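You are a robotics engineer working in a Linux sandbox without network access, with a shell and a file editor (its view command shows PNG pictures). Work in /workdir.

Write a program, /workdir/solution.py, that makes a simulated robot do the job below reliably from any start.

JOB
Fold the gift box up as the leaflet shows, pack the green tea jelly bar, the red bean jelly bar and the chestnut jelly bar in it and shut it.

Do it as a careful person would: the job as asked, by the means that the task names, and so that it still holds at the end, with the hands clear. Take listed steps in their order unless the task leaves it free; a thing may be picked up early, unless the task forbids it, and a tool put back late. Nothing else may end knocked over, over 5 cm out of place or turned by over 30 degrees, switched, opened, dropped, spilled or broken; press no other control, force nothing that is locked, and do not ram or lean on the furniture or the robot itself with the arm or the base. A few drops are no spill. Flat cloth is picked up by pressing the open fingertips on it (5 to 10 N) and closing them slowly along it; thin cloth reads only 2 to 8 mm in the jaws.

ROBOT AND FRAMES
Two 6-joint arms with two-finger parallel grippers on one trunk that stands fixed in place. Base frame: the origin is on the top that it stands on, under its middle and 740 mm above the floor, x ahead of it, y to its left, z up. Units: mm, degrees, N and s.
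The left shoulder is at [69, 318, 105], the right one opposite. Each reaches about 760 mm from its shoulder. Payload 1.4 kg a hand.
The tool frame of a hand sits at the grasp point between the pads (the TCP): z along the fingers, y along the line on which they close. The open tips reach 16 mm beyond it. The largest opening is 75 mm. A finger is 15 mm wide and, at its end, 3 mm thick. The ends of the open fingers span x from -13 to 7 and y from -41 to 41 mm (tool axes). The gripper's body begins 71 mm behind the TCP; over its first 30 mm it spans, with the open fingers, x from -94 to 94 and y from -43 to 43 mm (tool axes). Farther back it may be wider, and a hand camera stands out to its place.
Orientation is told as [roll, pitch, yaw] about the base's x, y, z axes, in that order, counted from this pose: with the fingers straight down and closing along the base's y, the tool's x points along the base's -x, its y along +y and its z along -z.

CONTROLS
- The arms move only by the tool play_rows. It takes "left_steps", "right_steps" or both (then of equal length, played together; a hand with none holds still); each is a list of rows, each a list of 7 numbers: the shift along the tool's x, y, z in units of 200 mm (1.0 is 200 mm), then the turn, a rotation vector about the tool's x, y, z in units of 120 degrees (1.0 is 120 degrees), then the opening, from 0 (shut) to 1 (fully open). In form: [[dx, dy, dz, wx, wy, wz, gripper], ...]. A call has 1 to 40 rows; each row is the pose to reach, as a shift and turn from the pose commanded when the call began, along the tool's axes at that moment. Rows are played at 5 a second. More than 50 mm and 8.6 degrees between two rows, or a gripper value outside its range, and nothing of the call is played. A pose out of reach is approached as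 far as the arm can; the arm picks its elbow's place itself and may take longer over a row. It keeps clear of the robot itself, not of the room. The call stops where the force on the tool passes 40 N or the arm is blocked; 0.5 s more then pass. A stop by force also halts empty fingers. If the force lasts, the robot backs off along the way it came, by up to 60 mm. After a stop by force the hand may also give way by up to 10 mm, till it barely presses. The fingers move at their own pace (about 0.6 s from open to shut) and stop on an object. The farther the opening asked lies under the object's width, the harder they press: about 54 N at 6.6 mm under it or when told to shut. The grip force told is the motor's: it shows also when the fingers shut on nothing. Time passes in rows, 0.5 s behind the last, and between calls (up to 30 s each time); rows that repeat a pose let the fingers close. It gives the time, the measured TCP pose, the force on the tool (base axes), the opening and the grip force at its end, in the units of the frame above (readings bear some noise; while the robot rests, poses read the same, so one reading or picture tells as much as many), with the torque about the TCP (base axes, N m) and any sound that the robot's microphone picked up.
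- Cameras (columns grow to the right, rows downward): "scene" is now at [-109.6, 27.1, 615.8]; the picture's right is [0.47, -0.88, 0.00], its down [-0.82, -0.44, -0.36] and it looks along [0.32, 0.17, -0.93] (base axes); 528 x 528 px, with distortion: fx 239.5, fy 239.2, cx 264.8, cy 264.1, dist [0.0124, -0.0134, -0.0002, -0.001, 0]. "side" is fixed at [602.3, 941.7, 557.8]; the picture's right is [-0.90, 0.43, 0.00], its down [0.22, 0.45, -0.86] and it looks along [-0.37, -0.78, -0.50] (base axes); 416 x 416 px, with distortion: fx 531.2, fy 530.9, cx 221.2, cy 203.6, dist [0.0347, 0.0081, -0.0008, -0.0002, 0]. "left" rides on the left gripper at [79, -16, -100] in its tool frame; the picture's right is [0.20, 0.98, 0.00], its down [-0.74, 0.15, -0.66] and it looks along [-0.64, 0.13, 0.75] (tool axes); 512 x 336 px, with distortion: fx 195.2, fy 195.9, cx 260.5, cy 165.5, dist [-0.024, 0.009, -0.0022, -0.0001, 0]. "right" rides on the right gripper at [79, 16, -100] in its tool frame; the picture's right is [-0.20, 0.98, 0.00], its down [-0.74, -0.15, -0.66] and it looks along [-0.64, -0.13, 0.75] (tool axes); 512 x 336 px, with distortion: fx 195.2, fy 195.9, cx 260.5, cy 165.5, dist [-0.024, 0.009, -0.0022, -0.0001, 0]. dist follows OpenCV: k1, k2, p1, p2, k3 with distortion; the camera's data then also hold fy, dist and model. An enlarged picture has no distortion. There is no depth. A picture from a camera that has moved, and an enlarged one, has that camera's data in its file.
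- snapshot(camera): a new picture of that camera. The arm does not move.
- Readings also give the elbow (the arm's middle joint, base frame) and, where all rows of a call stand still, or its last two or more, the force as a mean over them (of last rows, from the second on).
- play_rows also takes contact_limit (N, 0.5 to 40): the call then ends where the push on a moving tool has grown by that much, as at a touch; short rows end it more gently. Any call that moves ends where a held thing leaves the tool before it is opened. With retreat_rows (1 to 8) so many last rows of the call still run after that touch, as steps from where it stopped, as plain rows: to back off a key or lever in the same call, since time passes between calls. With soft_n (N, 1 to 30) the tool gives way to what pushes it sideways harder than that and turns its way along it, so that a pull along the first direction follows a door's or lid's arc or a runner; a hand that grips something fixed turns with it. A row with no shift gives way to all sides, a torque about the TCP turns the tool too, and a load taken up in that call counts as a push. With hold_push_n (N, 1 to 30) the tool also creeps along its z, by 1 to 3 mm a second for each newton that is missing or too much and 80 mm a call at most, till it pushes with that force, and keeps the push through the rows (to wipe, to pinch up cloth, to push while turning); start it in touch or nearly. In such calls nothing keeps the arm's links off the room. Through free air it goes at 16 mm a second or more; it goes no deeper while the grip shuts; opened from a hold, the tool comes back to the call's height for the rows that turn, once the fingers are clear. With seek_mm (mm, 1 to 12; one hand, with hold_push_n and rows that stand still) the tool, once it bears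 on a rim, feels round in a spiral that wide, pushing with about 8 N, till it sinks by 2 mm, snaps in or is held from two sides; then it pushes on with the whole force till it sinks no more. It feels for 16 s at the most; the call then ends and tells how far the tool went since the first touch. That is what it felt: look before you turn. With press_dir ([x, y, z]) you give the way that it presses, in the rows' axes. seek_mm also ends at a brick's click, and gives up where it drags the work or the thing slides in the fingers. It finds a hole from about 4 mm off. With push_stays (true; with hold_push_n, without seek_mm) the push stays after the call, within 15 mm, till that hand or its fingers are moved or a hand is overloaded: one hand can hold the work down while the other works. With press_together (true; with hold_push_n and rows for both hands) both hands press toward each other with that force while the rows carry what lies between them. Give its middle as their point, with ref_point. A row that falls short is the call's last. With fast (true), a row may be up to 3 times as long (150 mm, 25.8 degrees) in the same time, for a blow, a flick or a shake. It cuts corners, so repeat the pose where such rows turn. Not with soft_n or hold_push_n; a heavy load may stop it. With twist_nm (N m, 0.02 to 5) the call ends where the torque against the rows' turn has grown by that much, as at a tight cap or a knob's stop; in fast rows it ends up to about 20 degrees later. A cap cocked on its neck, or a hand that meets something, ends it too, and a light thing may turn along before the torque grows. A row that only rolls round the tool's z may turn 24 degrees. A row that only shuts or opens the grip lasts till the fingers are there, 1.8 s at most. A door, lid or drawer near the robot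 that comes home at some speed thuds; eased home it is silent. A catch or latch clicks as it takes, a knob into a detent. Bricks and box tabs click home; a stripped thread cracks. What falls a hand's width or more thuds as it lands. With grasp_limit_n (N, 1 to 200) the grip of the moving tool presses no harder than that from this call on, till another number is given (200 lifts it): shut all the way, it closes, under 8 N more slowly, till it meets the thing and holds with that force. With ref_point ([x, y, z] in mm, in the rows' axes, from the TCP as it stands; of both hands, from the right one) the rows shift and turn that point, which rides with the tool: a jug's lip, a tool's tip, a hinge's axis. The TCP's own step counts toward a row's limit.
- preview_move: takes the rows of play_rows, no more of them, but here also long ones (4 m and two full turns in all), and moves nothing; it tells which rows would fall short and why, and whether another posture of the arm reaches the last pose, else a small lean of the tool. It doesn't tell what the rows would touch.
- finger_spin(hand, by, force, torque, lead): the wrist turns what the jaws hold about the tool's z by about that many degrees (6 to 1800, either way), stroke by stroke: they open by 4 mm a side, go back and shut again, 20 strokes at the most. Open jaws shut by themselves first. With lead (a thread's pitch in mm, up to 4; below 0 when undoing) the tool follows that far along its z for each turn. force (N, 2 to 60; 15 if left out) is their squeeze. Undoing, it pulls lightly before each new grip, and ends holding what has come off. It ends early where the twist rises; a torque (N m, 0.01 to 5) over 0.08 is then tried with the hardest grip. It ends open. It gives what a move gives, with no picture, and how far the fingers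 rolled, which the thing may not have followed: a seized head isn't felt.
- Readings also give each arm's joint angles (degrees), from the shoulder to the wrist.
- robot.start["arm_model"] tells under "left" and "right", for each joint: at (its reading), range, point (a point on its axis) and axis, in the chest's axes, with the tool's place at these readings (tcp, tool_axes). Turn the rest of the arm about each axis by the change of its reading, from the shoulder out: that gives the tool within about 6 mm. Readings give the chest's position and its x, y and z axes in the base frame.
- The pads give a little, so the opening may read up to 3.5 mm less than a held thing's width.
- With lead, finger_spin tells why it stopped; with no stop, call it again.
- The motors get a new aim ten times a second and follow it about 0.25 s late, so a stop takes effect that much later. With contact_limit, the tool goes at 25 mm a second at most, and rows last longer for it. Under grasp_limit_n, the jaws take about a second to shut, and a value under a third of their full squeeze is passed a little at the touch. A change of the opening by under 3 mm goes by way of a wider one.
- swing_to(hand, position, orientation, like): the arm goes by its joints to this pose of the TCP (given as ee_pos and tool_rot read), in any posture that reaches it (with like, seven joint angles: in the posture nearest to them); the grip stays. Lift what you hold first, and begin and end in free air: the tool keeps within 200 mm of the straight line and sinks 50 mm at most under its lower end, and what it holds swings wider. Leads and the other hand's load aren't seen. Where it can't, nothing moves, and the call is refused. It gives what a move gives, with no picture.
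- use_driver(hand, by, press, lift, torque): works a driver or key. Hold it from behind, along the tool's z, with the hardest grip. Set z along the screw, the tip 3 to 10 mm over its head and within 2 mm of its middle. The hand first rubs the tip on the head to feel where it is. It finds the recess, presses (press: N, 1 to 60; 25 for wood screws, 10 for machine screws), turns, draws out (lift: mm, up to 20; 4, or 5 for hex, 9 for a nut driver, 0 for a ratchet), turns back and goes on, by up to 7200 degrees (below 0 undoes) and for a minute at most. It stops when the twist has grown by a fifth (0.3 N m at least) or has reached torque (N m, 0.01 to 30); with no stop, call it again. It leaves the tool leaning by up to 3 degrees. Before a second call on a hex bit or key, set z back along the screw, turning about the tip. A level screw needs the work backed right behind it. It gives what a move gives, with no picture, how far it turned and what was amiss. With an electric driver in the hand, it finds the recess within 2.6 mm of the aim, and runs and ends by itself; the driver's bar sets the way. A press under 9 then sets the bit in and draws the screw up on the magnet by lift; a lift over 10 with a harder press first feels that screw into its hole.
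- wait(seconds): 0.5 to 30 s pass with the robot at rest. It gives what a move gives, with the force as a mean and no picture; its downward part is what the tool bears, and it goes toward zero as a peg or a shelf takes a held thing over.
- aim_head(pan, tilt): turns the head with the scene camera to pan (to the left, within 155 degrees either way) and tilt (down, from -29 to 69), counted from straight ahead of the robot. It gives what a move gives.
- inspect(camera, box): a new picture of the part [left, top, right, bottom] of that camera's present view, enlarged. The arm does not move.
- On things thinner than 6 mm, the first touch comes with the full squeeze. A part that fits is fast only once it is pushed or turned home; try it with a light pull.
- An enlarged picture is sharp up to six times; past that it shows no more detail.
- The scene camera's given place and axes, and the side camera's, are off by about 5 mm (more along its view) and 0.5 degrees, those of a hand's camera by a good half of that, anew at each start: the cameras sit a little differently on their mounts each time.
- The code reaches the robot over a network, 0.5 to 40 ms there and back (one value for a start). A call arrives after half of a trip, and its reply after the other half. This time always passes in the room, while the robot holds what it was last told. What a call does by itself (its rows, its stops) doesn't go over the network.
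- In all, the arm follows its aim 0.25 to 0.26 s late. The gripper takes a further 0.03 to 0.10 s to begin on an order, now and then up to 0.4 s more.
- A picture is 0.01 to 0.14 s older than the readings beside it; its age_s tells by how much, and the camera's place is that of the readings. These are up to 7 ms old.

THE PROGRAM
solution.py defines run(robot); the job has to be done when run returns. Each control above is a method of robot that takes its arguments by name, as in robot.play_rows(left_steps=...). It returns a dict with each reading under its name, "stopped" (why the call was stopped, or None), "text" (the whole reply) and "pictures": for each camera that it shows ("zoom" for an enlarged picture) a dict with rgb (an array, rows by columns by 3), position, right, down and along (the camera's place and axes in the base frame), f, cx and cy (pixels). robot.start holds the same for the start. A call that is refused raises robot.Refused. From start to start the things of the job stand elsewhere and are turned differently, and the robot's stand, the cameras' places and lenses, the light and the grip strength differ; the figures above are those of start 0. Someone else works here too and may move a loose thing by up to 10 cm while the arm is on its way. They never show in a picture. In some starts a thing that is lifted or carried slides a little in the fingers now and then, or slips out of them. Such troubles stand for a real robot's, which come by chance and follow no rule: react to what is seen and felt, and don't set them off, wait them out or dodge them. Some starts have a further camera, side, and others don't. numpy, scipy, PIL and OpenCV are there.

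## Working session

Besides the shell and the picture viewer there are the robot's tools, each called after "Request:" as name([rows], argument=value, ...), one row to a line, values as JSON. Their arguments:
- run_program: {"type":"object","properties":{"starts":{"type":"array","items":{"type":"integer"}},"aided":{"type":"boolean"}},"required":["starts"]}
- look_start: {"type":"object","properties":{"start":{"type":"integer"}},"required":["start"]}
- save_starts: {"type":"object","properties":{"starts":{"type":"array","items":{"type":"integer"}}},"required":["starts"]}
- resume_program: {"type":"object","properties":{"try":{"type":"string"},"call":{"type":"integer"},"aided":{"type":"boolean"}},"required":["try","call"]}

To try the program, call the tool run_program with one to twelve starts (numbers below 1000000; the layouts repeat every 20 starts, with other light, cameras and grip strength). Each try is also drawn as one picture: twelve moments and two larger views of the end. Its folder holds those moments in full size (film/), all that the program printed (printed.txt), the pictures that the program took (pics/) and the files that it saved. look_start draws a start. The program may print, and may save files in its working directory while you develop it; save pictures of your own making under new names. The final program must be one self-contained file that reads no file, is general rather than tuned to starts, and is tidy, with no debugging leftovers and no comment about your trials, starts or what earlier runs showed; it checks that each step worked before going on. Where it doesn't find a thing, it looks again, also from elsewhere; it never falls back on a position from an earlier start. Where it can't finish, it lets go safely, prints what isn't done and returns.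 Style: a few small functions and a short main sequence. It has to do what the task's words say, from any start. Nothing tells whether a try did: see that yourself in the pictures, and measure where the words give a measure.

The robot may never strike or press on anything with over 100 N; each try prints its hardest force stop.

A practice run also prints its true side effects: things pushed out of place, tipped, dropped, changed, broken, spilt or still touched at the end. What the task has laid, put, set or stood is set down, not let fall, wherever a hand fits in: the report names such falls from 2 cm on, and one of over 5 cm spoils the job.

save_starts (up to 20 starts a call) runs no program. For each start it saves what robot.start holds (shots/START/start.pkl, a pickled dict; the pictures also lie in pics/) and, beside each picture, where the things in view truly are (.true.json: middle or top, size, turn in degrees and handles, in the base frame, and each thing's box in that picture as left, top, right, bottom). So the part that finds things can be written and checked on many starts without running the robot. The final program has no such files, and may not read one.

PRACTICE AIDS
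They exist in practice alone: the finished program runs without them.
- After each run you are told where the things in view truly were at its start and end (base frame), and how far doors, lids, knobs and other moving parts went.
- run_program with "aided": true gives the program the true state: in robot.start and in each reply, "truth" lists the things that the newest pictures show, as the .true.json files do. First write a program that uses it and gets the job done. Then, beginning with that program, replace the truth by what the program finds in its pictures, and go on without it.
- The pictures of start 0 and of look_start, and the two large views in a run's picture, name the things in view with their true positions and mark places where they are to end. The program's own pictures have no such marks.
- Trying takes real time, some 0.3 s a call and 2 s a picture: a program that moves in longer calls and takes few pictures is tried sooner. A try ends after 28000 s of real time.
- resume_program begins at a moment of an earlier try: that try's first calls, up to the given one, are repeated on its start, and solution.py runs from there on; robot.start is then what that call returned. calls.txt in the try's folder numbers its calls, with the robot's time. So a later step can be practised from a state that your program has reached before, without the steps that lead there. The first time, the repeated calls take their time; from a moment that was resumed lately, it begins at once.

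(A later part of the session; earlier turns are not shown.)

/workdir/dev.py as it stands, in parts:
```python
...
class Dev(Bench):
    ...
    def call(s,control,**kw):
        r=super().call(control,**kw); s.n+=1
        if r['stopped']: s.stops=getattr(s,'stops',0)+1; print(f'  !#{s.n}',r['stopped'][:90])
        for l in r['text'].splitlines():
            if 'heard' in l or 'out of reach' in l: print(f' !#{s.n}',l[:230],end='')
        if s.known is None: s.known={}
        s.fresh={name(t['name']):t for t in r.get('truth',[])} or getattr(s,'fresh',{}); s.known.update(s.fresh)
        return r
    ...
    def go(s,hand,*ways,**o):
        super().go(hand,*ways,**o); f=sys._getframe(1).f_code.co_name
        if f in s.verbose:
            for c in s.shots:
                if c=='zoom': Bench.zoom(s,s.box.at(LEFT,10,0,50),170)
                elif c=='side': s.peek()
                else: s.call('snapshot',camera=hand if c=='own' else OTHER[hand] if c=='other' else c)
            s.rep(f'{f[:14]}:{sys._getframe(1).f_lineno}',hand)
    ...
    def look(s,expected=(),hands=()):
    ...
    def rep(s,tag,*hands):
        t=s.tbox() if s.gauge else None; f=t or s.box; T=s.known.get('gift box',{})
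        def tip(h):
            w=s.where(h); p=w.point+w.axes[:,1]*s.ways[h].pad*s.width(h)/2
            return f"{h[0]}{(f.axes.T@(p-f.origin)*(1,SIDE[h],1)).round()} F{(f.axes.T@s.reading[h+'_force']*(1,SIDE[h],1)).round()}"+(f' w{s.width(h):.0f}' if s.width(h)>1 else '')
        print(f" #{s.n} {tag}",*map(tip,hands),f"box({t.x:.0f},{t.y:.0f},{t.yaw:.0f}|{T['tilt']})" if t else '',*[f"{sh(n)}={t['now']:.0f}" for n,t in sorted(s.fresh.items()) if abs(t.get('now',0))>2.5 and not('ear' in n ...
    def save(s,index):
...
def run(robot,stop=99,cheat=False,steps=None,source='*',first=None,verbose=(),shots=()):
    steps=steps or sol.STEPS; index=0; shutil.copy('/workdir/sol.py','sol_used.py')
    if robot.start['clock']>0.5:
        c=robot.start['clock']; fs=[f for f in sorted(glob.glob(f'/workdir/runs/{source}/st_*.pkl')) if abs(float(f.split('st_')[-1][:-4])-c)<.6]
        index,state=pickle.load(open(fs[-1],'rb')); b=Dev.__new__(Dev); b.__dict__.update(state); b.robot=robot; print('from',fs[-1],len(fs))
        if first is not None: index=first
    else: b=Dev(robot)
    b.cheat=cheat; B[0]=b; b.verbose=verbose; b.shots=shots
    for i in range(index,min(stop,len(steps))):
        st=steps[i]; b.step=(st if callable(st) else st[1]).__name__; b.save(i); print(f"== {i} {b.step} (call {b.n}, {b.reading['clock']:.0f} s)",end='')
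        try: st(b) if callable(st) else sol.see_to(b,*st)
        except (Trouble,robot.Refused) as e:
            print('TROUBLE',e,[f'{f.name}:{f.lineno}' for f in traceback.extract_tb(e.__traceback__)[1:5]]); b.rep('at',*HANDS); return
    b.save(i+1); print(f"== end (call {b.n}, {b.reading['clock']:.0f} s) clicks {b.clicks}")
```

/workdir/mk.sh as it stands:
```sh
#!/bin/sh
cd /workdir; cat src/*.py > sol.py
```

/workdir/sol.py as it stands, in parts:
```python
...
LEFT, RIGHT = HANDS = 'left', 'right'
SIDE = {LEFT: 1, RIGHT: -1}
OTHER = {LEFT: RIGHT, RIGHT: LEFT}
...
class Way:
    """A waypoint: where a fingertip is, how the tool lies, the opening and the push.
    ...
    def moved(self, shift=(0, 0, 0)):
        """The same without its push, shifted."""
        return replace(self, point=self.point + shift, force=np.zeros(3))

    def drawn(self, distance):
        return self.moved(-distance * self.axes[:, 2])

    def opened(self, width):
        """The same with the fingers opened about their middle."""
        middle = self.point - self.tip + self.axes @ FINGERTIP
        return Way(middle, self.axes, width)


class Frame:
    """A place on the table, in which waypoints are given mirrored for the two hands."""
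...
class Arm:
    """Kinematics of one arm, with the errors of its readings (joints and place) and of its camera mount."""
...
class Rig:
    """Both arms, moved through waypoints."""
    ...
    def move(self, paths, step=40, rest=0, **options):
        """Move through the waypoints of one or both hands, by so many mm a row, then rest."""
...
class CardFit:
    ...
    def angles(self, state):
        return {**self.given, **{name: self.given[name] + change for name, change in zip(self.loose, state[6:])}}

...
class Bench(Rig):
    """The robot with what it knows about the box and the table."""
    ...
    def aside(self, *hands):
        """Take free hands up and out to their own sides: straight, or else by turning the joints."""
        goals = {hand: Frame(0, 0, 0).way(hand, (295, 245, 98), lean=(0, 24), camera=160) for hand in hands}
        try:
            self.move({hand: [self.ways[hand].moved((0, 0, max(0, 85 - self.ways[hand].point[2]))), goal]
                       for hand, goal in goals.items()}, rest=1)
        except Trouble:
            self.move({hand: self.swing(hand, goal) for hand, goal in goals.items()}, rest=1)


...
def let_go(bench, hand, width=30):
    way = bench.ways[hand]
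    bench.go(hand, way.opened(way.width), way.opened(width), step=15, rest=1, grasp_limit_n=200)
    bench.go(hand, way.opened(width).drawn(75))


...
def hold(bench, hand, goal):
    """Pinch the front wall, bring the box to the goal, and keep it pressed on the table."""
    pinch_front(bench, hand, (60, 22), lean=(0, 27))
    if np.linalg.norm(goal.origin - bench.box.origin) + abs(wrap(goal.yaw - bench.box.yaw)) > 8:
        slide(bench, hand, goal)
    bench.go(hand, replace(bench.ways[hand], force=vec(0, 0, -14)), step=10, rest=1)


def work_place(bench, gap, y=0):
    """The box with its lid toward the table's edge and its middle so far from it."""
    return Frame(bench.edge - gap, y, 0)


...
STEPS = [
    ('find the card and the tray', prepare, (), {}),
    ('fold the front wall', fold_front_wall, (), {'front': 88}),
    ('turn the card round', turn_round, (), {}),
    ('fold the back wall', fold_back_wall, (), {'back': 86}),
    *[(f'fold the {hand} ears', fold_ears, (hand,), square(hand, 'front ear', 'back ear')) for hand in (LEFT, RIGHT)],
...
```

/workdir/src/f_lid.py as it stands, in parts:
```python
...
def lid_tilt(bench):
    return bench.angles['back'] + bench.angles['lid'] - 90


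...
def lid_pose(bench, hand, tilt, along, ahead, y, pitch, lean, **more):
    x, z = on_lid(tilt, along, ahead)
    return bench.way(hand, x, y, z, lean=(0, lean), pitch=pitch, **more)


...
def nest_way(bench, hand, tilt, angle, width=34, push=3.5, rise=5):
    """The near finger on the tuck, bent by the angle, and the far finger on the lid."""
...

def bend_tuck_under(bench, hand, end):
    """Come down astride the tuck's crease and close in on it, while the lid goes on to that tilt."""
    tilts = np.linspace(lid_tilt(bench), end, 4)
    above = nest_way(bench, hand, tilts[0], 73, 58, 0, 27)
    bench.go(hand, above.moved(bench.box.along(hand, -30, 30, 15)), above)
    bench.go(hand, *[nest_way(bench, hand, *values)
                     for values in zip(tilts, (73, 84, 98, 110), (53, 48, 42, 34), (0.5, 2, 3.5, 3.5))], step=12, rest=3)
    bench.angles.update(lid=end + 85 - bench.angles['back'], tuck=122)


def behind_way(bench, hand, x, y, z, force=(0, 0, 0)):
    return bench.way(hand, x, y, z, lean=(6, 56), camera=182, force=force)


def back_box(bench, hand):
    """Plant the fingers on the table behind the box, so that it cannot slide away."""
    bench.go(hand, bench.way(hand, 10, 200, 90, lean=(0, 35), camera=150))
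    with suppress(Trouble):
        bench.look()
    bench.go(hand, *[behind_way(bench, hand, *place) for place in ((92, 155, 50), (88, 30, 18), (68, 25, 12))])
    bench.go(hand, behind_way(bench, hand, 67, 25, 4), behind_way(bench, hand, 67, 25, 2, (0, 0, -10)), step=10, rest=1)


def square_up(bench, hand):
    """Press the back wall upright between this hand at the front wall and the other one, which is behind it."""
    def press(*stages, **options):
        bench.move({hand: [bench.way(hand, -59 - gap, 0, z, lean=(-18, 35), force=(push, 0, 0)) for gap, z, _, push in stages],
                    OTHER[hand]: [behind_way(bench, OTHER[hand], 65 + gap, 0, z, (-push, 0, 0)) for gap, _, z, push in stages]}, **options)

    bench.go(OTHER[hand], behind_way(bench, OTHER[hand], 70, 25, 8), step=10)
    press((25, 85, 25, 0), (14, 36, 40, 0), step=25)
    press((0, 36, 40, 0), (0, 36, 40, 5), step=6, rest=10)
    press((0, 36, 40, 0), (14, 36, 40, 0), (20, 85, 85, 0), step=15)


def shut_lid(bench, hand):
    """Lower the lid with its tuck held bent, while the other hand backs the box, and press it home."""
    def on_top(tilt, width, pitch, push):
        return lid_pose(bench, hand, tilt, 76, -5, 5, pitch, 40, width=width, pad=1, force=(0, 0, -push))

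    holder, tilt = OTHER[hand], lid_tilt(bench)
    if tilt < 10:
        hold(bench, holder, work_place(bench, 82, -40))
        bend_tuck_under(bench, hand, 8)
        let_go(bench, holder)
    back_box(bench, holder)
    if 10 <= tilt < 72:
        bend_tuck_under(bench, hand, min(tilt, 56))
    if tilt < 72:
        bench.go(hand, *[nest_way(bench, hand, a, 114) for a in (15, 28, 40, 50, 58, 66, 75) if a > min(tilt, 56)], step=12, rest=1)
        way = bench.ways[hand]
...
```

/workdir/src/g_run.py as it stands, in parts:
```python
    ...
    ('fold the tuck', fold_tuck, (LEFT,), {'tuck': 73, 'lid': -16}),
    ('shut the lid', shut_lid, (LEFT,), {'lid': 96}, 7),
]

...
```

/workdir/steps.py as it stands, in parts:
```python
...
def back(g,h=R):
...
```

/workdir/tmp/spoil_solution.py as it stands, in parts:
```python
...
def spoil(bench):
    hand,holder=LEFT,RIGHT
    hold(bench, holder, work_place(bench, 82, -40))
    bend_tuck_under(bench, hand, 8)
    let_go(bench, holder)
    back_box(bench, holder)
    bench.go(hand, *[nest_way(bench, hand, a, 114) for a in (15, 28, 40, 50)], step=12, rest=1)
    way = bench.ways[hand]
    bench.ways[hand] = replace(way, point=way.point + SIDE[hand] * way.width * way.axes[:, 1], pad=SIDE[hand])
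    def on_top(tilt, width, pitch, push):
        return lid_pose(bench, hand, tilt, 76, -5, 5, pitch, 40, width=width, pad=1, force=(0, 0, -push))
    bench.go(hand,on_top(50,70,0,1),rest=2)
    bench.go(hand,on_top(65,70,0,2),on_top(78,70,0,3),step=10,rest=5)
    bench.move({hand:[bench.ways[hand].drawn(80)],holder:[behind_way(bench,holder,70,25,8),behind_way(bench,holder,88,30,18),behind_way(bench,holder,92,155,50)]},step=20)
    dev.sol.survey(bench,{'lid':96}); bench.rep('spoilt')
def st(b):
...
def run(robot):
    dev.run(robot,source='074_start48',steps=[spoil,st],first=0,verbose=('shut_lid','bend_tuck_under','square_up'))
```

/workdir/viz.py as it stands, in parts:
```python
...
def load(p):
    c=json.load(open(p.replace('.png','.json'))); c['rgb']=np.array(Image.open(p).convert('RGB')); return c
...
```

Request:
resume_program(try="074_start48", call=349, aided=true)

```text
start 48: the program ran to its end; ended at 691 s after 27 calls; force stops 0; side effects: none; picture: runs/082_start48/film.png
truly, at the start (base frame, mm): gift box middle [195.0, 65.0, 1.0], turned 78.0 degrees; green tea jelly bar middle [222.0, 370.0, 13.0], turned 13.0 degrees; gift box inside top [191.0, 66.0, 2.0], turned 78.0 degrees; red bean jelly bar middle [210.0, 441.0, 13.0], turned 6.0 degrees; chestnut jelly bar middle [198.0, 512.0, 13.0], turned 12.0 degrees; gift box right front ear middle [299.0, 163.0, 1.0], turned to -0.0 degrees (shut 90.0, open 0.0); gift box right inner wall middle [233.0, 239.0, 1.0], turned to 0.0 degrees (shut 90.0, open 0.0); gift box right wall top middle [227.0, 212.0, 1.0], turned to 0.0 degrees (shut 90.0, open 0.0); gift box right outer wall middle [221.0, 184.0, 1.0], turned to 0.0 degrees (shut 90.0, open 0.0); sweets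 tray middle [210.0, 441.0, 6.0], turned 10.0 degrees; gift box left front ear middle [249.0, -67.0, 1.0], turned to -0.0 degrees (shut 90.0, open 0.0); gift box right back ear middle [142.0, 197.0, 1.0], turned to 0.0 degrees (shut 90.0, open 0.0); gift box front wall middle [275.0, 48.0, 1.0], turned to 0.0 degrees (shut 90.0, open 0.0); gift box left inner wall middle [157.0, -109.0, 1.0], turned to 0.0 degrees (shut 90.0, open 0.0); gift box left wall top middle [163.0, -82.0, 1.0], turned to 0.0 degrees (shut 90.0, open 0.0); gift box left outer wall middle [169.0, -54.0, 1.0], turned to -0.0 degrees (shut 90.0, open 0.0)
truly, at the end (base frame, mm): gift box right wall top middle [260.0, -131.0, 53.0], turned to 89.1 degrees (shut 90.0, open 0.0); gift box right outer wall middle [260.0, -134.0, 27.0], turned to 89.5 degrees (shut 90.0, open 0.0); gift box right back ear middle [291.0, -131.0, 25.0], turned to 89.5 degrees (shut 90.0, open 0.0); gift box right inner wall middle [260.0, -128.0, 28.0], turned to 90.1 degrees (shut 90.0, open 0.0); gift box right lid wing middle [258.0, -124.0, 34.0], turned to 93.5 degrees (shut 90.0, open 0.0); gift box left wall top middle [261.0, 56.0, 53.0], turned to 88.8 degrees (shut 90.0, open 0.0); gift box left outer wall middle [261.0, 59.0, 27.0], turned to 89.5 degrees (shut 90.0, open 0.0); gift box left inner wall middle [261.0, 53.0, 28.0], turned to 90.4 degrees (shut 90.0, open 0.0); gift box left lid wing middle [259.0, 49.0, 34.0], turned to 94.0 degrees (shut 90.0, open 0.0); gift box lid middle [261.0, -37.0, 53.0], turned to 89.1 degrees (shut 90.0, open 0.0); gift box back wall middle [316.0, -38.0, 27.0], turned to 91.1 degrees (shut 90.0, open 0.0); sweets tray middle [210.0, 441.0, 6.0], turned 10.0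 degrees; gift box tuck flap middle [207.0, -37.0, 29.0], turned to 90.4 degrees (shut 90.0, open 0.0); gift box front wall middle [205.0, -37.0, 27.0], turned to 89.3 degrees (shut 90.0, open 0.0); prawn dish middle [70.0, 303.0, -245.0], turned -122.0 degrees; kelp roll dish middle [70.0, 385.0, -245.0], turned 164.0 degrees
truly, parts that move: gift box right front ear turns from 90 (shut) to 0 (open) degrees: -0 at the start, -0 to 89.5 on the way, 89.5 at the end; gift box right inner wall turns from 90 (shut) to 0 (open) degrees: 0 at the start, 0 to 90.1 on the way, 90.1 at the end; gift box right wall top turns from 90 (shut) to 0 (open) degrees: 0 at the start, 0 to 89.1 on the way, 89.1 at the end; gift box right outer wall turns from 90 (shut) to 0 (open) degrees: 0 at the start, 0 to 89.5 on the way, 89.5 at the end; gift box left front ear turns from 90 (shut) to 0 (open) degrees: -0 at the start, -0 to 89.5 on the way, 89.5 at the end; gift box right back ear turns from 90 (shut) to 0 (open) degrees: 0 at the start, 0 to 89.5 on the way, 89.5 at the end; gift box front wall turns from 90 (shut) to 0 (open) degrees: 0 at the start, 0 to 89.6 on the way, 89.3 at the end; gift box left inner wall turns from 90 (shut) to 0 (open) degrees: 0 at the start, 0 to 90.6 on the way, 90.4 at the end
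from /workdir/runs/074_start48/st_641.1.pkl 1
== 0 st (call 349, 641 s) #358 look (266,-39,0) err(0,1,0) front=90 back=87/84 lid=5/8
 #368 press l[-75.  -2.  39.] F[-0.  1. -0.] r[79.  3. 36.] F[ 0. -0. -1.] box(268,-40,-1|0) back=84 front=89 Llin=90 Lwing=94 lid=96 Rlin=90 Rrim=89 Rwing=94 tuck=82
 #370 press l[-57.   2.  36.] F[-6.  1. -1.] r[62.  5. 35.] F[5. 1. 0.] box(266,-41,0|0) back=91 front=89 Llin=90 Lwing=94 lid=89 Rlin=90 Rrim=89 Rwing=94 tuck=90
 #372 press l[-79.   1.  82.] F[ 1.  0. -1.] r[85.  2. 78.] F[-1.  0. -0.] box(266,-41,0|0) back=91 front=89 Llin=90 Lrim=89 Lwing=94 lid=89 Rrim=89 Rwing=94 tuck=90
 #376 look (266,-40,0) err(0,1,0) front=90 back=91/91 lid=90/89
== end (call 376, 690 s) clicks 4
```

```bash
cd /workdir; python3 - <<'E'
def sub(f,a,b,n=1):
    s=open(f).read(); assert s.count(a)>=1,(f,a); open(f,'w').write(s.replace(a,b) if n==0 else s.replace(a,b,n))
s=open('src/f_lid.py').read()
s=s[:s.index('def bend_tuck_under')]+'''def behind_way(bench, hand, x, y, z, force=(0, 0, 0)):
    return bench.way(hand, x, y, z, lean=(6, 56), camera=182, force=force)


def back_box(bench, hand):
    """Plant the fingers on the table behind the box, so that it cannot slide away."""
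    bench.go(hand, *[behind_way(bench, hand, *place) for place in ((92, 155, 50), (88, 30, 18), (68, 25, 12))])
    bench.go(hand, behind_way(bench, hand, 67, 25, 4), behind_way(bench, hand, 67, 25, 2, (0, 0, -10)), step=10, rest=1)


def nest_upright_lid(bench, hand):
    """Come down astride the tuck's crease and close in on it; then the other hand goes from the front wall to the back."""
    holder, tilts = OTHER[hand], np.linspace(lid_tilt(bench), 8, 4)
    hold(bench, holder, work_place(bench, 82, -40))
    above = nest_way(bench, hand, tilts[0], 73, 58, 0, 27)
    bench.go(hand, above.moved(bench.box.along(hand, -30, 30, 15)), above)
    bench.go(hand, *[nest_way(bench, hand, *values)
                     for values in zip(tilts, (73, 84, 98, 110), (53, 48, 42, 34), (0.5, 2, 3.5, 3.5))], step=12, rest=3)
    let_go(bench, holder)
    bench.go(holder, bench.way(holder, 10, 200, 90, lean=(0, 35), camera=150))
    bench.angles.update(lid=8, tuck=120)
    with suppress(Trouble):
        bench.look()
    back_box(bench, holder)


def nest_leaning_lid(bench, hand):
    """On a lid that is half down, push the tuck under toward the hinge, which does not lower the lid further."""
    tilt = lid_tilt(bench)
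    ways = [lid_pose(bench, hand, tilt, along, ahead, 5, tilt / 2 - 8, 45, width=width, pad=-1)
            for along, ahead, width in ((143, 46, 74), (125, 40, 74), (103, 33, 56))]
    back_box(bench, OTHER[hand])
    bench.go(hand, ways[0].drawn(50))
    bench.go(hand, *ways, nest_way(bench, hand, tilt - 8, 114), step=10, rest=3)


def shut_lid(bench, hand):
    """Lower the lid with its tuck held bent, while the other hand backs the box, and press it home."""
    def on_top(tilt, width, pitch, push):
        return lid_pose(bench, hand, tilt, 76, -5, 5, pitch, 40, width=width, pad=1, force=(0, 0, -push))

    holder, tilt = OTHER[hand], lid_tilt(bench)
    if tilt < 72:
        (nest_upright_lid if tilt < 10 else nest_leaning_lid)(bench, hand)
        bench.go(hand, *[nest_way(bench, hand, a, 114) for a in (15, 28, 40, 50, 58, 66, 75) if a > tilt], step=12, rest=1)
        way = bench.ways[hand]
        bench.ways[hand] = replace(way, point=way.point + SIDE[hand] * way.width * way.axes[:, 1], pad=SIDE[hand])
        bench.go(hand, on_top(76, 42, 15, 2), on_top(79, 62, 6, 2), step=10)
    else:
        back_box(bench, holder)
        bench.go(hand, on_top(tilt, 70, 4, 0).drawn(60), on_top(tilt, 70, 4, 0).drawn(10))
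    bench.go(hand, on_top(85, 70, 4, 2), on_top(91, 70, 4, 4), step=10, rest=2)
    bench.call('wait', seconds=6)
    bench.angles['tuck'] = 80
    away = [behind_way(bench, holder, *place) for place in ((68, 25, 6), (88, 30, 18), (92, 155, 50))]
    bench.move({hand: [bench.ways[hand].drawn(60)], holder: away}, step=20)


def square_up(bench):
    """Press the shut box between the hands till its back wall stands upright."""
    def press(*stages, **options):
        bench.move({LEFT: [bench.way(LEFT, -59 - gap, 0, z, lean=(-18, 35), force=(push, 0, 0)) for gap, z, push in stages],
                    RIGHT: [behind_way(bench, RIGHT, 65 + gap, 0, z + 4, (-push, 0, 0)) for gap, z, push in stages]}, **options)

    press((22, 85, 0), rest=1)
    press((14, 36, 0), step=20)
    press((0, 36, 0), (0, 36, 4.5), step=6, rest=10)
    press((0, 36, 0), (14, 36, 0), (20, 85, 0), step=15)
'''
open('src/f_lid.py','w').write(s)
sub('src/g_run.py',"{'lid': 96}, 7),\n","{'lid': 95}, 9),\n    ('square the box up', square_up, (), {'lid': 91}, 7),\n")
sub('src/f_lid.py',"    bench.angles['tuck'] = 80\n","    bench.angles['tuck'] = 80\n")
E
./mk.sh; python3 dry2.py 0; sed -e 's/    hold(bench, holder, work_place(bench, 82, -40))/    nest_upright_lid(bench,hand)/; /bend_tuck_under(bench, hand, 8)/d; /let_go(bench, holder)/d; /back_box(bench, holder)/d' -e "s/verbose=(.*))/verbose=('shut_lid','nest_leaning_lid'))/; s/steps=\[spoil,st\]/steps=[spoil,st,STEPS[15]]/; s/    dev.sol.survey/    bench.angles['tuck']=80; dev.sol.survey/" tmp/spoil_solution.py > solution.py; cat solution.py; sed -i "s/if abs(t.get('now',0))>2.5 and not('ear' in n and 86<t\['now'\]<92)/if abs(t.get('now',0))>2.5 and not(n[:4] in('left','righ') and 86<t['now']<(96 if 'wing' in n else 93))/" dev.py
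```

```text
start 0 sim s 509 calls 225
import sys,time; sys.path.insert(0,'/workdir')
import dev
from sol import *
def spoil(bench):
    hand,holder=LEFT,RIGHT
    nest_upright_lid(bench,hand)
    bench.go(hand, *[nest_way(bench, hand, a, 114) for a in (15, 28, 40, 50)], step=12, rest=1)
    way = bench.ways[hand]
    bench.ways[hand] = replace(way, point=way.point + SIDE[hand] * way.width * way.axes[:, 1], pad=SIDE[hand])
    def on_top(tilt, width, pitch, push):
        return lid_pose(bench, hand, tilt, 76, -5, 5, pitch, 40, width=width, pad=1, force=(0, 0, -push))
    bench.go(hand,on_top(50,70,0,1),rest=2)
    bench.go(hand,on_top(65,70,0,2),on_top(78,70,0,3),step=10,rest=5)
    bench.move({hand:[bench.ways[hand].drawn(80)],holder:[behind_way(bench,holder,70,25,8),behind_way(bench,holder,88,30,18),behind_way(bench,holder,92,155,50)]},step=20)
    bench.angles['tuck']=80; dev.sol.survey(bench,{'lid':96}); bench.rep('spoilt')
def st(b):
    dev.sol.see_to(b,*STEPS[14]); b.rep('done')
def run(robot):
    dev.run(robot,source='074_start48',steps=[spoil,st,STEPS[15]],first=0,verbose=('shut_lid','nest_leaning_lid'))
```

Request:
resume_program(try="074_start48", call=349, aided=true)

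```text
start 48: the program ran to its end; ended at 752 s after 37 calls; force stops 0; side effects: gift lid is still touched; gift flap is still touched; picture: runs/083_start48/film.png
truly, at the start (base frame, mm): gift box middle [195.0, 65.0, 1.0], turned 78.0 degrees; green tea jelly bar middle [222.0, 370.0, 13.0], turned 13.0 degrees; gift box inside top [191.0, 66.0, 2.0], turned 78.0 degrees; red bean jelly bar middle [210.0, 441.0, 13.0], turned 6.0 degrees; chestnut jelly bar middle [198.0, 512.0, 13.0], turned 12.0 degrees; gift box right front ear middle [299.0, 163.0, 1.0], turned to -0.0 degrees (shut 90.0, open 0.0); gift box right inner wall middle [233.0, 239.0, 1.0], turned to 0.0 degrees (shut 90.0, open 0.0); gift box right wall top middle [227.0, 212.0, 1.0], turned to 0.0 degrees (shut 90.0, open 0.0); gift box right outer wall middle [221.0, 184.0, 1.0], turned to 0.0 degrees (shut 90.0, open 0.0); sweets tray middle [210.0, 441.0, 6.0], turned 10.0 degrees; gift box left front ear middle [249.0, -67.0, 1.0], turned to -0.0 degrees (shut 90.0, open 0.0); gift box right back ear middle [142.0, 197.0, 1.0], turned to 0.0 degrees (shut 90.0, open 0.0); gift box front wall middle [275.0, 48.0, 1.0], turned to 0.0 degrees (shut 90.0, open 0.0); gift box left inner wall middle [157.0, -109.0, 1.0], turned to 0.0 degrees (shut 90.0, open 0.0); gift box left wall top middle [163.0, -82.0, 1.0], turned to 0.0 degrees (shut 90.0, open 0.0); gift box left outer wall middle [169.0, -54.0, 1.0], turned to -0.0 degrees (shut 90.0, open 0.0)
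truly, at the end (base frame, mm): gift box middle [360.0, 275.0, 2.0], turned -1.0 degrees; green tea jelly bar middle [409.0, 285.0, -1.0], turned 87.0 degrees; gift box inside top [360.0, 279.0, 3.0], turned -1.0 degrees; red bean jelly bar middle [371.0, 286.0, 10.0], turned 88.0 degrees; chestnut jelly bar middle [331.0, 287.0, 22.0], turned 87.0 degrees; gift box left lid wing middle [309.0, 312.0, 136.0], turned to 93.8 degrees (shut 90.0, open 0.0); gift box lid middle [391.0, 330.0, 109.0], turned to -5.9 degrees (shut 90.0, open 0.0); gift box tuck flap middle [400.0, 328.0, 139.0], turned to 172.0 degrees (shut 90.0, open 0.0); gift box back wall middle [369.0, 329.0, 31.0], turned to 88.5 degrees (shut 90.0, open 0.0); gift box left wall top middle [284.0, 271.0, 78.0], turned to 88.8 degrees (shut 90.0, open 0.0); gift box left back ear middle [278.0, 306.0, 54.0], turned to 89.5 degrees (shut 90.0, open 0.0); gift box left outer wall middle [275.0, 274.0, 53.0], turned to 89.5 degrees (shut 90.0, open 0.0); gift box right lid wing middle [475.0, 310.0, 88.0], turned to 93.4 degrees (shut 90.0, open 0.0); gift box front wall middle [365.0, 217.0, 22.0], turned to 89.6 degrees (shut 90.0, open 0.0); gift box right wall top middle [464.0, 270.0, 25.0], turned to 89.1 degrees (shut 90.0, open 0.0); gift box right back ear middle [458.0, 304.0, 2.0], turned to 89.5 degrees (shut 90.0, open 0.0)
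truly, parts that move: gift box right front ear turns from 90 (shut) to 0 (open) degrees: -0 at the start, -0 to 89.5 on the way, 89.5 at the end; gift box right inner wall turns from 90 (shut) to 0 (open) degrees: 0 at the start, 0 to 90.1 on the way, 90.1 at the end; gift box right wall top turns from 90 (shut) to 0 (open) degrees: 0 at the start, 0 to 89.1 on the way, 89.1 at the end; gift box right outer wall turns from 90 (shut) to 0 (open) degrees: 0 at the start, 0 to 89.5 on the way, 89.5 at the end; gift box left front ear turns from 90 (shut) to 0 (open) degrees: -0 at the start, -0 to 89.5 on the way, 89.5 at the end; gift box right back ear turns from 90 (shut) to 0 (open) degrees: 0 at the start, 0 to 89.5 on the way, 89.5 at the end; gift box front wall turns from 90 (shut) to 0 (open) degrees: 0 at the start, 0 to 89.6 on the way, 89.6 at the end; gift box left inner wall turns from 90 (shut) to 0 (open) degrees: 0 at the start, 0 to 90.6 on the way, 90.4 at the end
from /workdir/runs/074_start48/st_641.1.pkl 1
== 0 spoil (call 349, 641 s) #358 look (266,-39,0) err(0,2,0) front=90 back=87/84 lid=5/8
 #368 look (262,-36,0) err(1,1,0) front=89 back=89 lid=47/47
 #368 spoilt box(262,-37,0|0) lid=47
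== 1 st (call 368, 677 s) #371 nest_leaning_l:1276 l[-87.  43. 153.] F[ 1. -0.  1.] w74 box(262,-37,0|0) back=88 front=90 lid=47 tuck=68
 #372 nest_leaning_l:1277 l[  2.   6. 133.] F[0. 0. 2.] w44 box(251,-46,1|0) back=88 lid=12 tuck=112
 #373 shut_lid:1288 l[-24.   6.  90.] F[-2.  1.  8.] w44 box(256,-48,4|10) back=88 front=90 lid=55 tuck=111
 #374 shut_lid:1291 l[ 24.  13. 103.] F[0. 1. 5.] w66 box(250,-61,6|0) back=88 front=90 lid=38 tuck=90
 #375 shut_lid:1295 l[27. 14. 96.] F[-1.  3. 11.] w71 box(247,-62,6|2) back=89 front=90 lid=42 tuck=88
  !#377 stopped in row 6 (left hand): the held thing left the tool; the commanded pose is now the 
 #383 lookFAILED (262,-36,0) err(-32,-200,-65) front=89/90 back=89/89 lid=47/-19
 #386 lookFAILED (262,-36,0) err(-102,-307,-89) front=89/90 back=89/88 lid=47/-6
TROUBLE the box is not to be seen ['st:17', 'see_to:1348', 'survey:1335', 'look:56']
 #386 at l[ 57.  15. 103.] F[-0.  2. -3.] w7 r[-600.   -2.  105.] F[-0. -0.  0.] box(365,271,89|17) back=88 front=90 lid=-6 tuck=172
```

```bash
cd /workdir; python3 - <<'E'
def sub(f,a,b,n=1):
    s=open(f).read(); assert s.count(a)>=1,(f,a); open(f,'w').write(s.replace(a,b) if n==0 else s.replace(a,b,n))
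sub('src/f_lid.py',"((143, 46, 74), (125, 40, 74), (103, 33, 56))","((138, 36, 70), (121, 33, 70), (103, 29, 54))")
sub('src/c_job.py',"""            self.move({hand: [self.ways[hand].moved((0, 0, max(0, 85 - self.ways[hand].point[2]))), goal]
                       for hand, goal in goals.items()}, rest=1)""","""            self.move({hand: [(way := self.ways[hand]).moved((0, 0, max(0, 85 - way.point[2]))), goal.opened(way.width), goal]
                       for hand, goal in goals.items()}, rest=1)""")
s=open('dev.py').read()
s=s.replace("""        index,state=pickle.load(open(fs[-1],'rb')); b=Dev.__new__(Dev);""","""        index,state=pickle.load(open(fs[-1],'rb')); b=Dev.__new__(Dev)
        if isinstance(state['box'],tuple):
            state['box']=Frame(*state['box']); state['ways']={h:Way(**w) for h,w in state['ways'].items()}
            for h,a in state['arms'].items(): state['arms'][h]=Arm.__new__(Arm); state['arms'][h].__dict__.update(a)
       """)
open('dev.py','w').write(s)
E
cat > tail.py <<'E'


import pickle as _pickle
_see_to, _look, _call = see_to, Bench.look, Rig.call
def _c(s, control, **kw):
    s.n = getattr(s, 'n', 0) + 1
    r = _call(s, control, **kw)
    if r['stopped']: print(f' !#{s.n}', r['stopped'][:70])
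    return r
def _l(s, expected=(), hands=()):
    try: _look(s, expected, hands)
    except Trouble: print(f' #{s.n} look FAILED'); raise
    print(f' ({s.box.x:.0f},{s.box.y:.0f},{s.box.yaw:.0f})', *[f'{s.angles[n]:.0f}' for n in ('front', 'back', 'lid')], *[f'={s.angles[n]:.0f}' for n in expected], end='')
def see_to(b, *step):
    state = {k: v for k, v in vars(b).items() if k != 'robot'}
    state.update(box=(b.box.x, b.box.y, b.box.yaw), ways={h: vars(w) for h, w in b.ways.items()}, arms={h: vars(a) for h, a in b.arms.items()})
    i = [s[0] for s in STEPS].index(step[0])
    _pickle.dump((i, state), open(f"st_{b.reading['clock']:.1f}.pkl", 'wb'))
    print(f'\n{i}@{b.n}', end='')
    _see_to(b, *step)
Bench.look, Rig.call = _l, _c
E
./mk.sh; python3 dry2.py 0 9; python3 -c "import dev"; sed -n '/robot.start\[.clock/,/else: b=Dev/p' dev.py; cat sol.py tail.py > solution.py; python3 -c "import runpy; runpy.run_path('solution.py')"
```

```text
start 0 sim s 515 calls 225
start 9 sim s 548 calls 243
    if robot.start['clock']>0.5:
        c=robot.start['clock']; fs=[f for f in sorted(glob.glob(f'/workdir/runs/{source}/st_*.pkl')) if abs(float(f.split('st_')[-1][:-4])-c)<.6]
        index,state=pickle.load(open(fs[-1],'rb')); b=Dev.__new__(Dev)
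        if isinstance(state['box'],tuple):
            state['box']=Frame(*state['box']); state['ways']={h:Way(**w) for h,w in state['ways'].items()}
            for h,a in state['arms'].items(): state['arms'][h]=Arm.__new__(Arm); state['arms'][h].__dict__.update(a)
        b.__dict__.update(state); b.robot=robot; print('from',fs[-1],len(fs))
        if first is not None: index=first
    else: b=Dev(robot)
```

Request:
run_program(starts=[60,61,62,63,64,65,66,67,68,69])

```text
start 60: the program ran to its end; ended at 807 s after 340 calls; force stops 0; side effects: none; picture: runs/084_start60/film.png
truly, at the start (base frame, mm): gift box middle [205.0, 98.0, 1.0], turned 85.0 degrees; green tea jelly bar middle [217.0, 413.0, 13.0], turned 3.0 degrees; gift box inside top [201.0, 98.0, 2.0], turned 85.0 degrees; red bean jelly bar middle [217.0, 485.0, 13.0], turned -4.0 degrees; chestnut jelly bar middle [217.0, 557.0, 13.0], turned 2.0 degrees; sweets tray middle [217.0, 485.0, 6.0], turned 0.0 degrees; gift box left front ear middle [275.0, -26.0, 1.0], turned to -0.0 degrees (shut 90.0, open 0.0); gift box left inner wall middle [190.0, -80.0, 1.0], turned to 0.0 degrees (shut 90.0, open 0.0); gift box left wall top middle [192.0, -52.0, 1.0], turned to 0.0 degrees (shut 90.0, open 0.0); gift box left outer wall middle [195.0, -24.0, 1.0], turned to -0.0 degrees (shut 90.0, open 0.0); gift box right inner wall middle [221.0, 275.0, 1.0], turned to 0.0 degrees (shut 90.0, open 0.0); gift box right wall top middle [218.0, 248.0, 1.0], turned to 0.0 degrees (shut 90.0, open 0.0); lotus root dish middle [70.0, 467.0, -245.0], turned -48.0 degrees; gift box left back ear middle [115.0, -13.0, 1.0], turned to 0.0 degrees (shut 90.0, open 0.0); gift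 box front wall middle [287.0, 91.0, 1.0], turned to 0.0 degrees (shut 90.0, open 0.0); gift box right outer wall middle [216.0, 219.0, 1.0], turned to 0.0 degrees (shut 90.0, open 0.0)
truly, at the end (base frame, mm): gift box middle [258.0, -36.0, 1.0], turned -92.0 degrees; green tea jelly bar middle [261.0, -80.0, 11.0], turned -2.0 degrees; gift box inside top [262.0, -36.0, 2.0], turned -92.0 degrees; red bean jelly bar middle [265.0, -38.0, 11.0], turned -3.0 degrees; chestnut jelly bar middle [265.0, 3.0, 11.0], turned -2.0 degrees; gift box right wall top middle [255.0, -130.0, 53.0], turned to 88.6 degrees (shut 90.0, open 0.0); gift box right back ear middle [286.0, -131.0, 25.0], turned to 89.5 degrees (shut 90.0, open 0.0); gift box right outer wall middle [255.0, -132.0, 27.0], turned to 89.5 degrees (shut 90.0, open 0.0); gift box right inner wall middle [255.0, -127.0, 28.0], turned to 90.6 degrees (shut 90.0, open 0.0); gift box right lid wing middle [254.0, -122.0, 33.0], turned to 94.3 degrees (shut 90.0, open 0.0); gift box right front ear middle [223.0, -128.0, 26.0], turned to 89.5 degrees (shut 90.0, open 0.0); gift box left wall top middle [262.0, 58.0, 53.0], turned to 88.1 degrees (shut 90.0, open 0.0); gift box left outer wall middle [262.0, 60.0, 27.0], turned to 89.5 degrees (shut 90.0, open 0.0); gift box left back ear middle [293.0, 56.0, 25.0], turned to 89.5 degrees (shut 90.0, open 0.0); gift box left inner wall middle [262.0, 55.0, 28.0], turned to 91.1 degrees (shut 90.0, open 0.0); gift box left lid wing middle [260.0, 50.0, 33.0], turned to 94.2 degrees (shut 90.0, open 0.0)
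truly, parts that move: gift box left front ear turns from 90 (shut) to 0 (open) degrees: -0 at the start, -13.6 to 148.3 on the way, 89.5 at the end; gift box left inner wall turns from 90 (shut) to 0 (open) degrees: 0 at the start, 0 to 102 on the way, 91.1 at the end; gift box left wall top turns from 90 (shut) to 0 (open) degrees: 0 at the start, -0.8 to 100.9 on the way, 88.1 at the end; gift box left outer wall turns from 90 (shut) to 0 (open) degrees: -0 at the start, -0.6 to 90.5 on the way, 89.5 at the end; gift box right inner wall turns from 90 (shut) to 0 (open) degrees: 0 at the start, 0 to 102.1 on the way, 90.6 at the end; gift box right wall top turns from 90 (shut) to 0 (open) degrees: 0 at the start, 0 to 102.4 on the way, 88.6 at the end; gift box left back ear turns from 90 (shut) to 0 (open) degrees: 0 at the start, -25.1 to 149.2 on the way, 89.5 at the end; gift box front wall turns from 90 (shut) to 0 (open) degrees: 0 at the start, 0 to 144.2 on the way, 89 at the end

0@2 (208,96,175) -1 -1 1 (208,96,175) -1 -1 2
1@48 (266,51,172) -1 -1 1 (266,50,172) 87 -1 1 =87
2@68 (245,2,-68) 87 -0 0 (242,1,-1) 86 -0 -0 (242,1,-1) 86 0 -1
3@90 (242,-0,-1) 86 90 2 =90
4@103 (270,1,-0) 87 72 3 =87 =88
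5@122 (268,-0,-0) 87 77 -0 =88 =88
6@140 (266,-0,-1) 90 89 1 =90 =90 =90
7@169 (273,-1,-0) 90 90 0 =90 =90 =90
8@196 (273,-2,-0) 89 89 0
9@222 (273,-2,-0) 89 89 0
10@242 (273,-2,-0) 89 90 0
11@268 (272,-1,0) 90 87 -1 =95
12@282 (272,-2,-0) 90 86 -1 =96
13@296 (262,-37,-0) 90 85 -15 =73 =-15
14@312 (262,-37,-0) 89 88 5 (262,-37,-0) 89 85 97 =97
15@332 (259,-37,-2) 91 90 91 =91The box is folded, packed and shut.

start 61: the program ran to its end; ended at 786 s after 335 calls; force stops 0; side effects: none; picture: runs/084_start61/film.png
truly, at the start (base frame, mm): gift box middle [209.0, 67.0, 1.0], turned 89.0 degrees; green tea jelly bar middle [210.0, 605.0, 13.0], turned -173.0 degrees; gift box inside top [205.0, 67.0, 2.0], turned 89.0 degrees; red bean jelly bar middle [215.0, 534.0, 13.0], turned -180.0 degrees; chestnut jelly bar middle [220.0, 462.0, 13.0], turned -174.0 degrees; gift box right front ear middle [291.0, 184.0, 1.0], turned to -0.0 degrees (shut 90.0, open 0.0); gift box right inner wall middle [212.0, 245.0, 1.0], turned to 0.0 degrees (shut 90.0, open 0.0); gift box right wall top middle [212.0, 218.0, 1.0], turned to 0.0 degrees (shut 90.0, open 0.0); gift box right outer wall middle [211.0, 189.0, 1.0], turned to 0.0 degrees (shut 90.0, open 0.0); gift box front wall middle [290.0, 66.0, 1.0], turned to 0.0 degrees (shut 90.0, open 0.0); gift box left inner wall middle [205.0, -111.0, 1.0], turned to 0.0 degrees (shut 90.0, open 0.0); gift box left front ear middle [286.0, -52.0, 1.0], turned to -0.0 degrees (shut 90.0, open 0.0); gift box right back ear middle [131.0, 187.0, 1.0], turned to 0.0 degrees (shut 90.0, open 0.0); gift box left wall top middle [205.0, -83.0, 1.0], turned to 0.0 degrees (shut 90.0, open 0.0);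 sweets tray middle [215.0, 534.0, 6.0], turned -176.0 degrees; gift box left outer wall middle [206.0, -55.0, 1.0], turned to -0.0 degrees (shut 90.0, open 0.0)
truly, at the end (base frame, mm): gift box middle [251.0, -39.0, 1.0], turned -90.0 degrees; green tea jelly bar middle [261.0, -83.0, 11.0], turned -179.0 degrees; gift box inside top [255.0, -39.0, 2.0], turned -90.0 degrees; red bean jelly bar middle [261.0, -42.0, 11.0], turned -178.0 degrees; chestnut jelly bar middle [262.0, 2.0, 11.0], turned 179.0 degrees; gift box right wall top middle [252.0, -133.0, 53.0], turned to 89.1 degrees (shut 90.0, open 0.0); gift box right back ear middle [283.0, -132.0, 25.0], turned to 89.5 degrees (shut 90.0, open 0.0); gift box right outer wall middle [252.0, -135.0, 27.0], turned to 89.5 degrees (shut 90.0, open 0.0); gift box right inner wall middle [252.0, -130.0, 28.0], turned to 90.1 degrees (shut 90.0, open 0.0); gift box right lid wing middle [250.0, -125.0, 34.0], turned to 94.2 degrees (shut 90.0, open 0.0); gift box right front ear middle [220.0, -133.0, 26.0], turned to 89.5 degrees (shut 90.0, open 0.0); gift box left wall top middle [250.0, 55.0, 53.0], turned to 89.4 degrees (shut 90.0, open 0.0); gift box left back ear middle [282.0, 55.0, 25.0], turned to 89.5 degrees (shut 90.0, open 0.0); gift box left outer wall middle [250.0, 57.0, 27.0], turned to 89.5 degrees (shut 90.0, open 0.0); gift box left inner wall middle [250.0, 52.0, 28.0], turned to 89.8 degrees (shut 90.0, open 0.0); gift box left lid wing middle [249.0, 47.0, 34.0], turned to 94.3 degrees (shut 90.0, open 0.0)
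truly, parts that move: gift box right front ear turns from 90 (shut) to 0 (open) degrees: -0 at the start, -13.9 to 152.7 on the way, 89.5 at the end; gift box right inner wall turns from 90 (shut) to 0 (open) degrees: 0 at the start, 0 to 99.5 on the way, 90.1 at the end; gift box right wall top turns from 90 (shut) to 0 (open) degrees: 0 at the start, 0 to 102 on the way, 89.1 at the end; gift box right outer wall turns from 90 (shut) to 0 (open) degrees: 0 at the start, 0 to 90.5 on the way, 89.5 at the end; gift box front wall turns from 90 (shut) to 0 (open) degrees: 0 at the start, 0 to 144.4 on the way, 89.1 at the end; gift box left inner wall turns from 90 (shut) to 0 (open) degrees: 0 at the start, 0 to 97.6 on the way, 89.8 at the end; gift box left front ear turns from 90 (shut) to 0 (open) degrees: -0 at the start, -13.9 to 150 on the way, 89.5 at the end; gift box right back ear turns from 90 (shut) to 0 (open) degrees: 0 at the start, -24.5 to 144 on the way, 89.5 at the end

0@2 (208,69,179) -0 -1 0 (209,69,179) -1 -1 1
1@48 (263,48,177) -1 -1 0 (262,48,177) 88 -0 -0 =88
2@68 (240,6,-68) 87 -0 0 (240,3,-1) 86 -0 0 (240,3,-1) 86 0 -1
3@90 (240,3,-1) 86 90 2 =90
4@103 (269,2,-0) 87 74 2 =88 =89
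5@122 (269,2,0) 87 75 1 =89 =84
6@140 !#153 stopped in row 2 (right hand): the held thing left the tool; the comma
 (269,3,-0) 90 89 1 =89 =90 =90
7@166 !#175 stopped in row 10 (left hand): the held thing left the tool; the comma
 !#176 stopped in row 2 (left hand): the held thing left the tool; the comman
 !#178 stopped in row 2 (left hand): the held thing left the tool; the comman
 (268,2,-0) 90 88 1 =90 =90 =90
8@191 (268,2,-0) 90 89 1
9@217 (269,-0,0) 90 89 1
10@237 (269,-1,0) 90 88 2
11@263 (270,-0,0) 90 89 -1 =95
12@277 (271,-4,-2) 90 85 1 =96
13@291 (258,-37,2) 91 85 -18 =74 =-18
14@307 (255,-37,2) 89 87 3 (254,-36,1) 90 88 91 =91
15@327 (252,-36,1) 92 91 89 =89The box is folded, packed and shut.

start 62: the program ran to its end; ended at 802 s after 350 calls; force stops 0; side effects: none; picture: runs/084_start62/film.png
truly, at the start (base frame, mm): gift box middle [185.0, 75.0, 1.0], turned 112.0 degrees; green tea jelly bar middle [184.0, 463.0, 13.0], turned 69.0 degrees; gift box inside top [181.0, 73.0, 2.0], turned 112.0 degrees; red bean jelly bar middle [118.0, 493.0, 13.0], turned 62.0 degrees; chestnut jelly bar middle [53.0, 522.0, 13.0], turned 68.0 degrees; gift box right front ear middle [215.0, 214.0, 1.0], turned to -0.0 degrees (shut 90.0, open 0.0); gift box front wall middle [260.0, 105.0, 1.0], turned to 0.0 degrees (shut 90.0, open 0.0); gift box left inner wall middle [252.0, -90.0, 1.0], turned to 0.0 degrees (shut 90.0, open 0.0); gift box right outer wall middle [138.0, 188.0, 1.0], turned to 0.0 degrees (shut 90.0, open 0.0); gift box right wall top middle [128.0, 214.0, 1.0], turned to 0.0 degrees (shut 90.0, open 0.0); gift box left wall top middle [241.0, -65.0, 1.0], turned to 0.0 degrees (shut 90.0, open 0.0);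 gift box right inner wall middle [117.0, 240.0, 1.0], turned to 0.0 degrees (shut 90.0, open 0.0); gift box left front ear middle [304.0, -4.0, 1.0], turned to -0.0 degrees (shut 90.0, open 0.0); gift box left outer wall middle [231.0, -38.0, 1.0], turned to -0.0 degrees (shut 90.0, open 0.0); gift box left back ear middle [155.0, -65.0, 1.0], turned to 0.0 degrees (shut 90.0, open 0.0); sweets tray middle [118.0, 493.0, 6.0], turned 66.0 degrees
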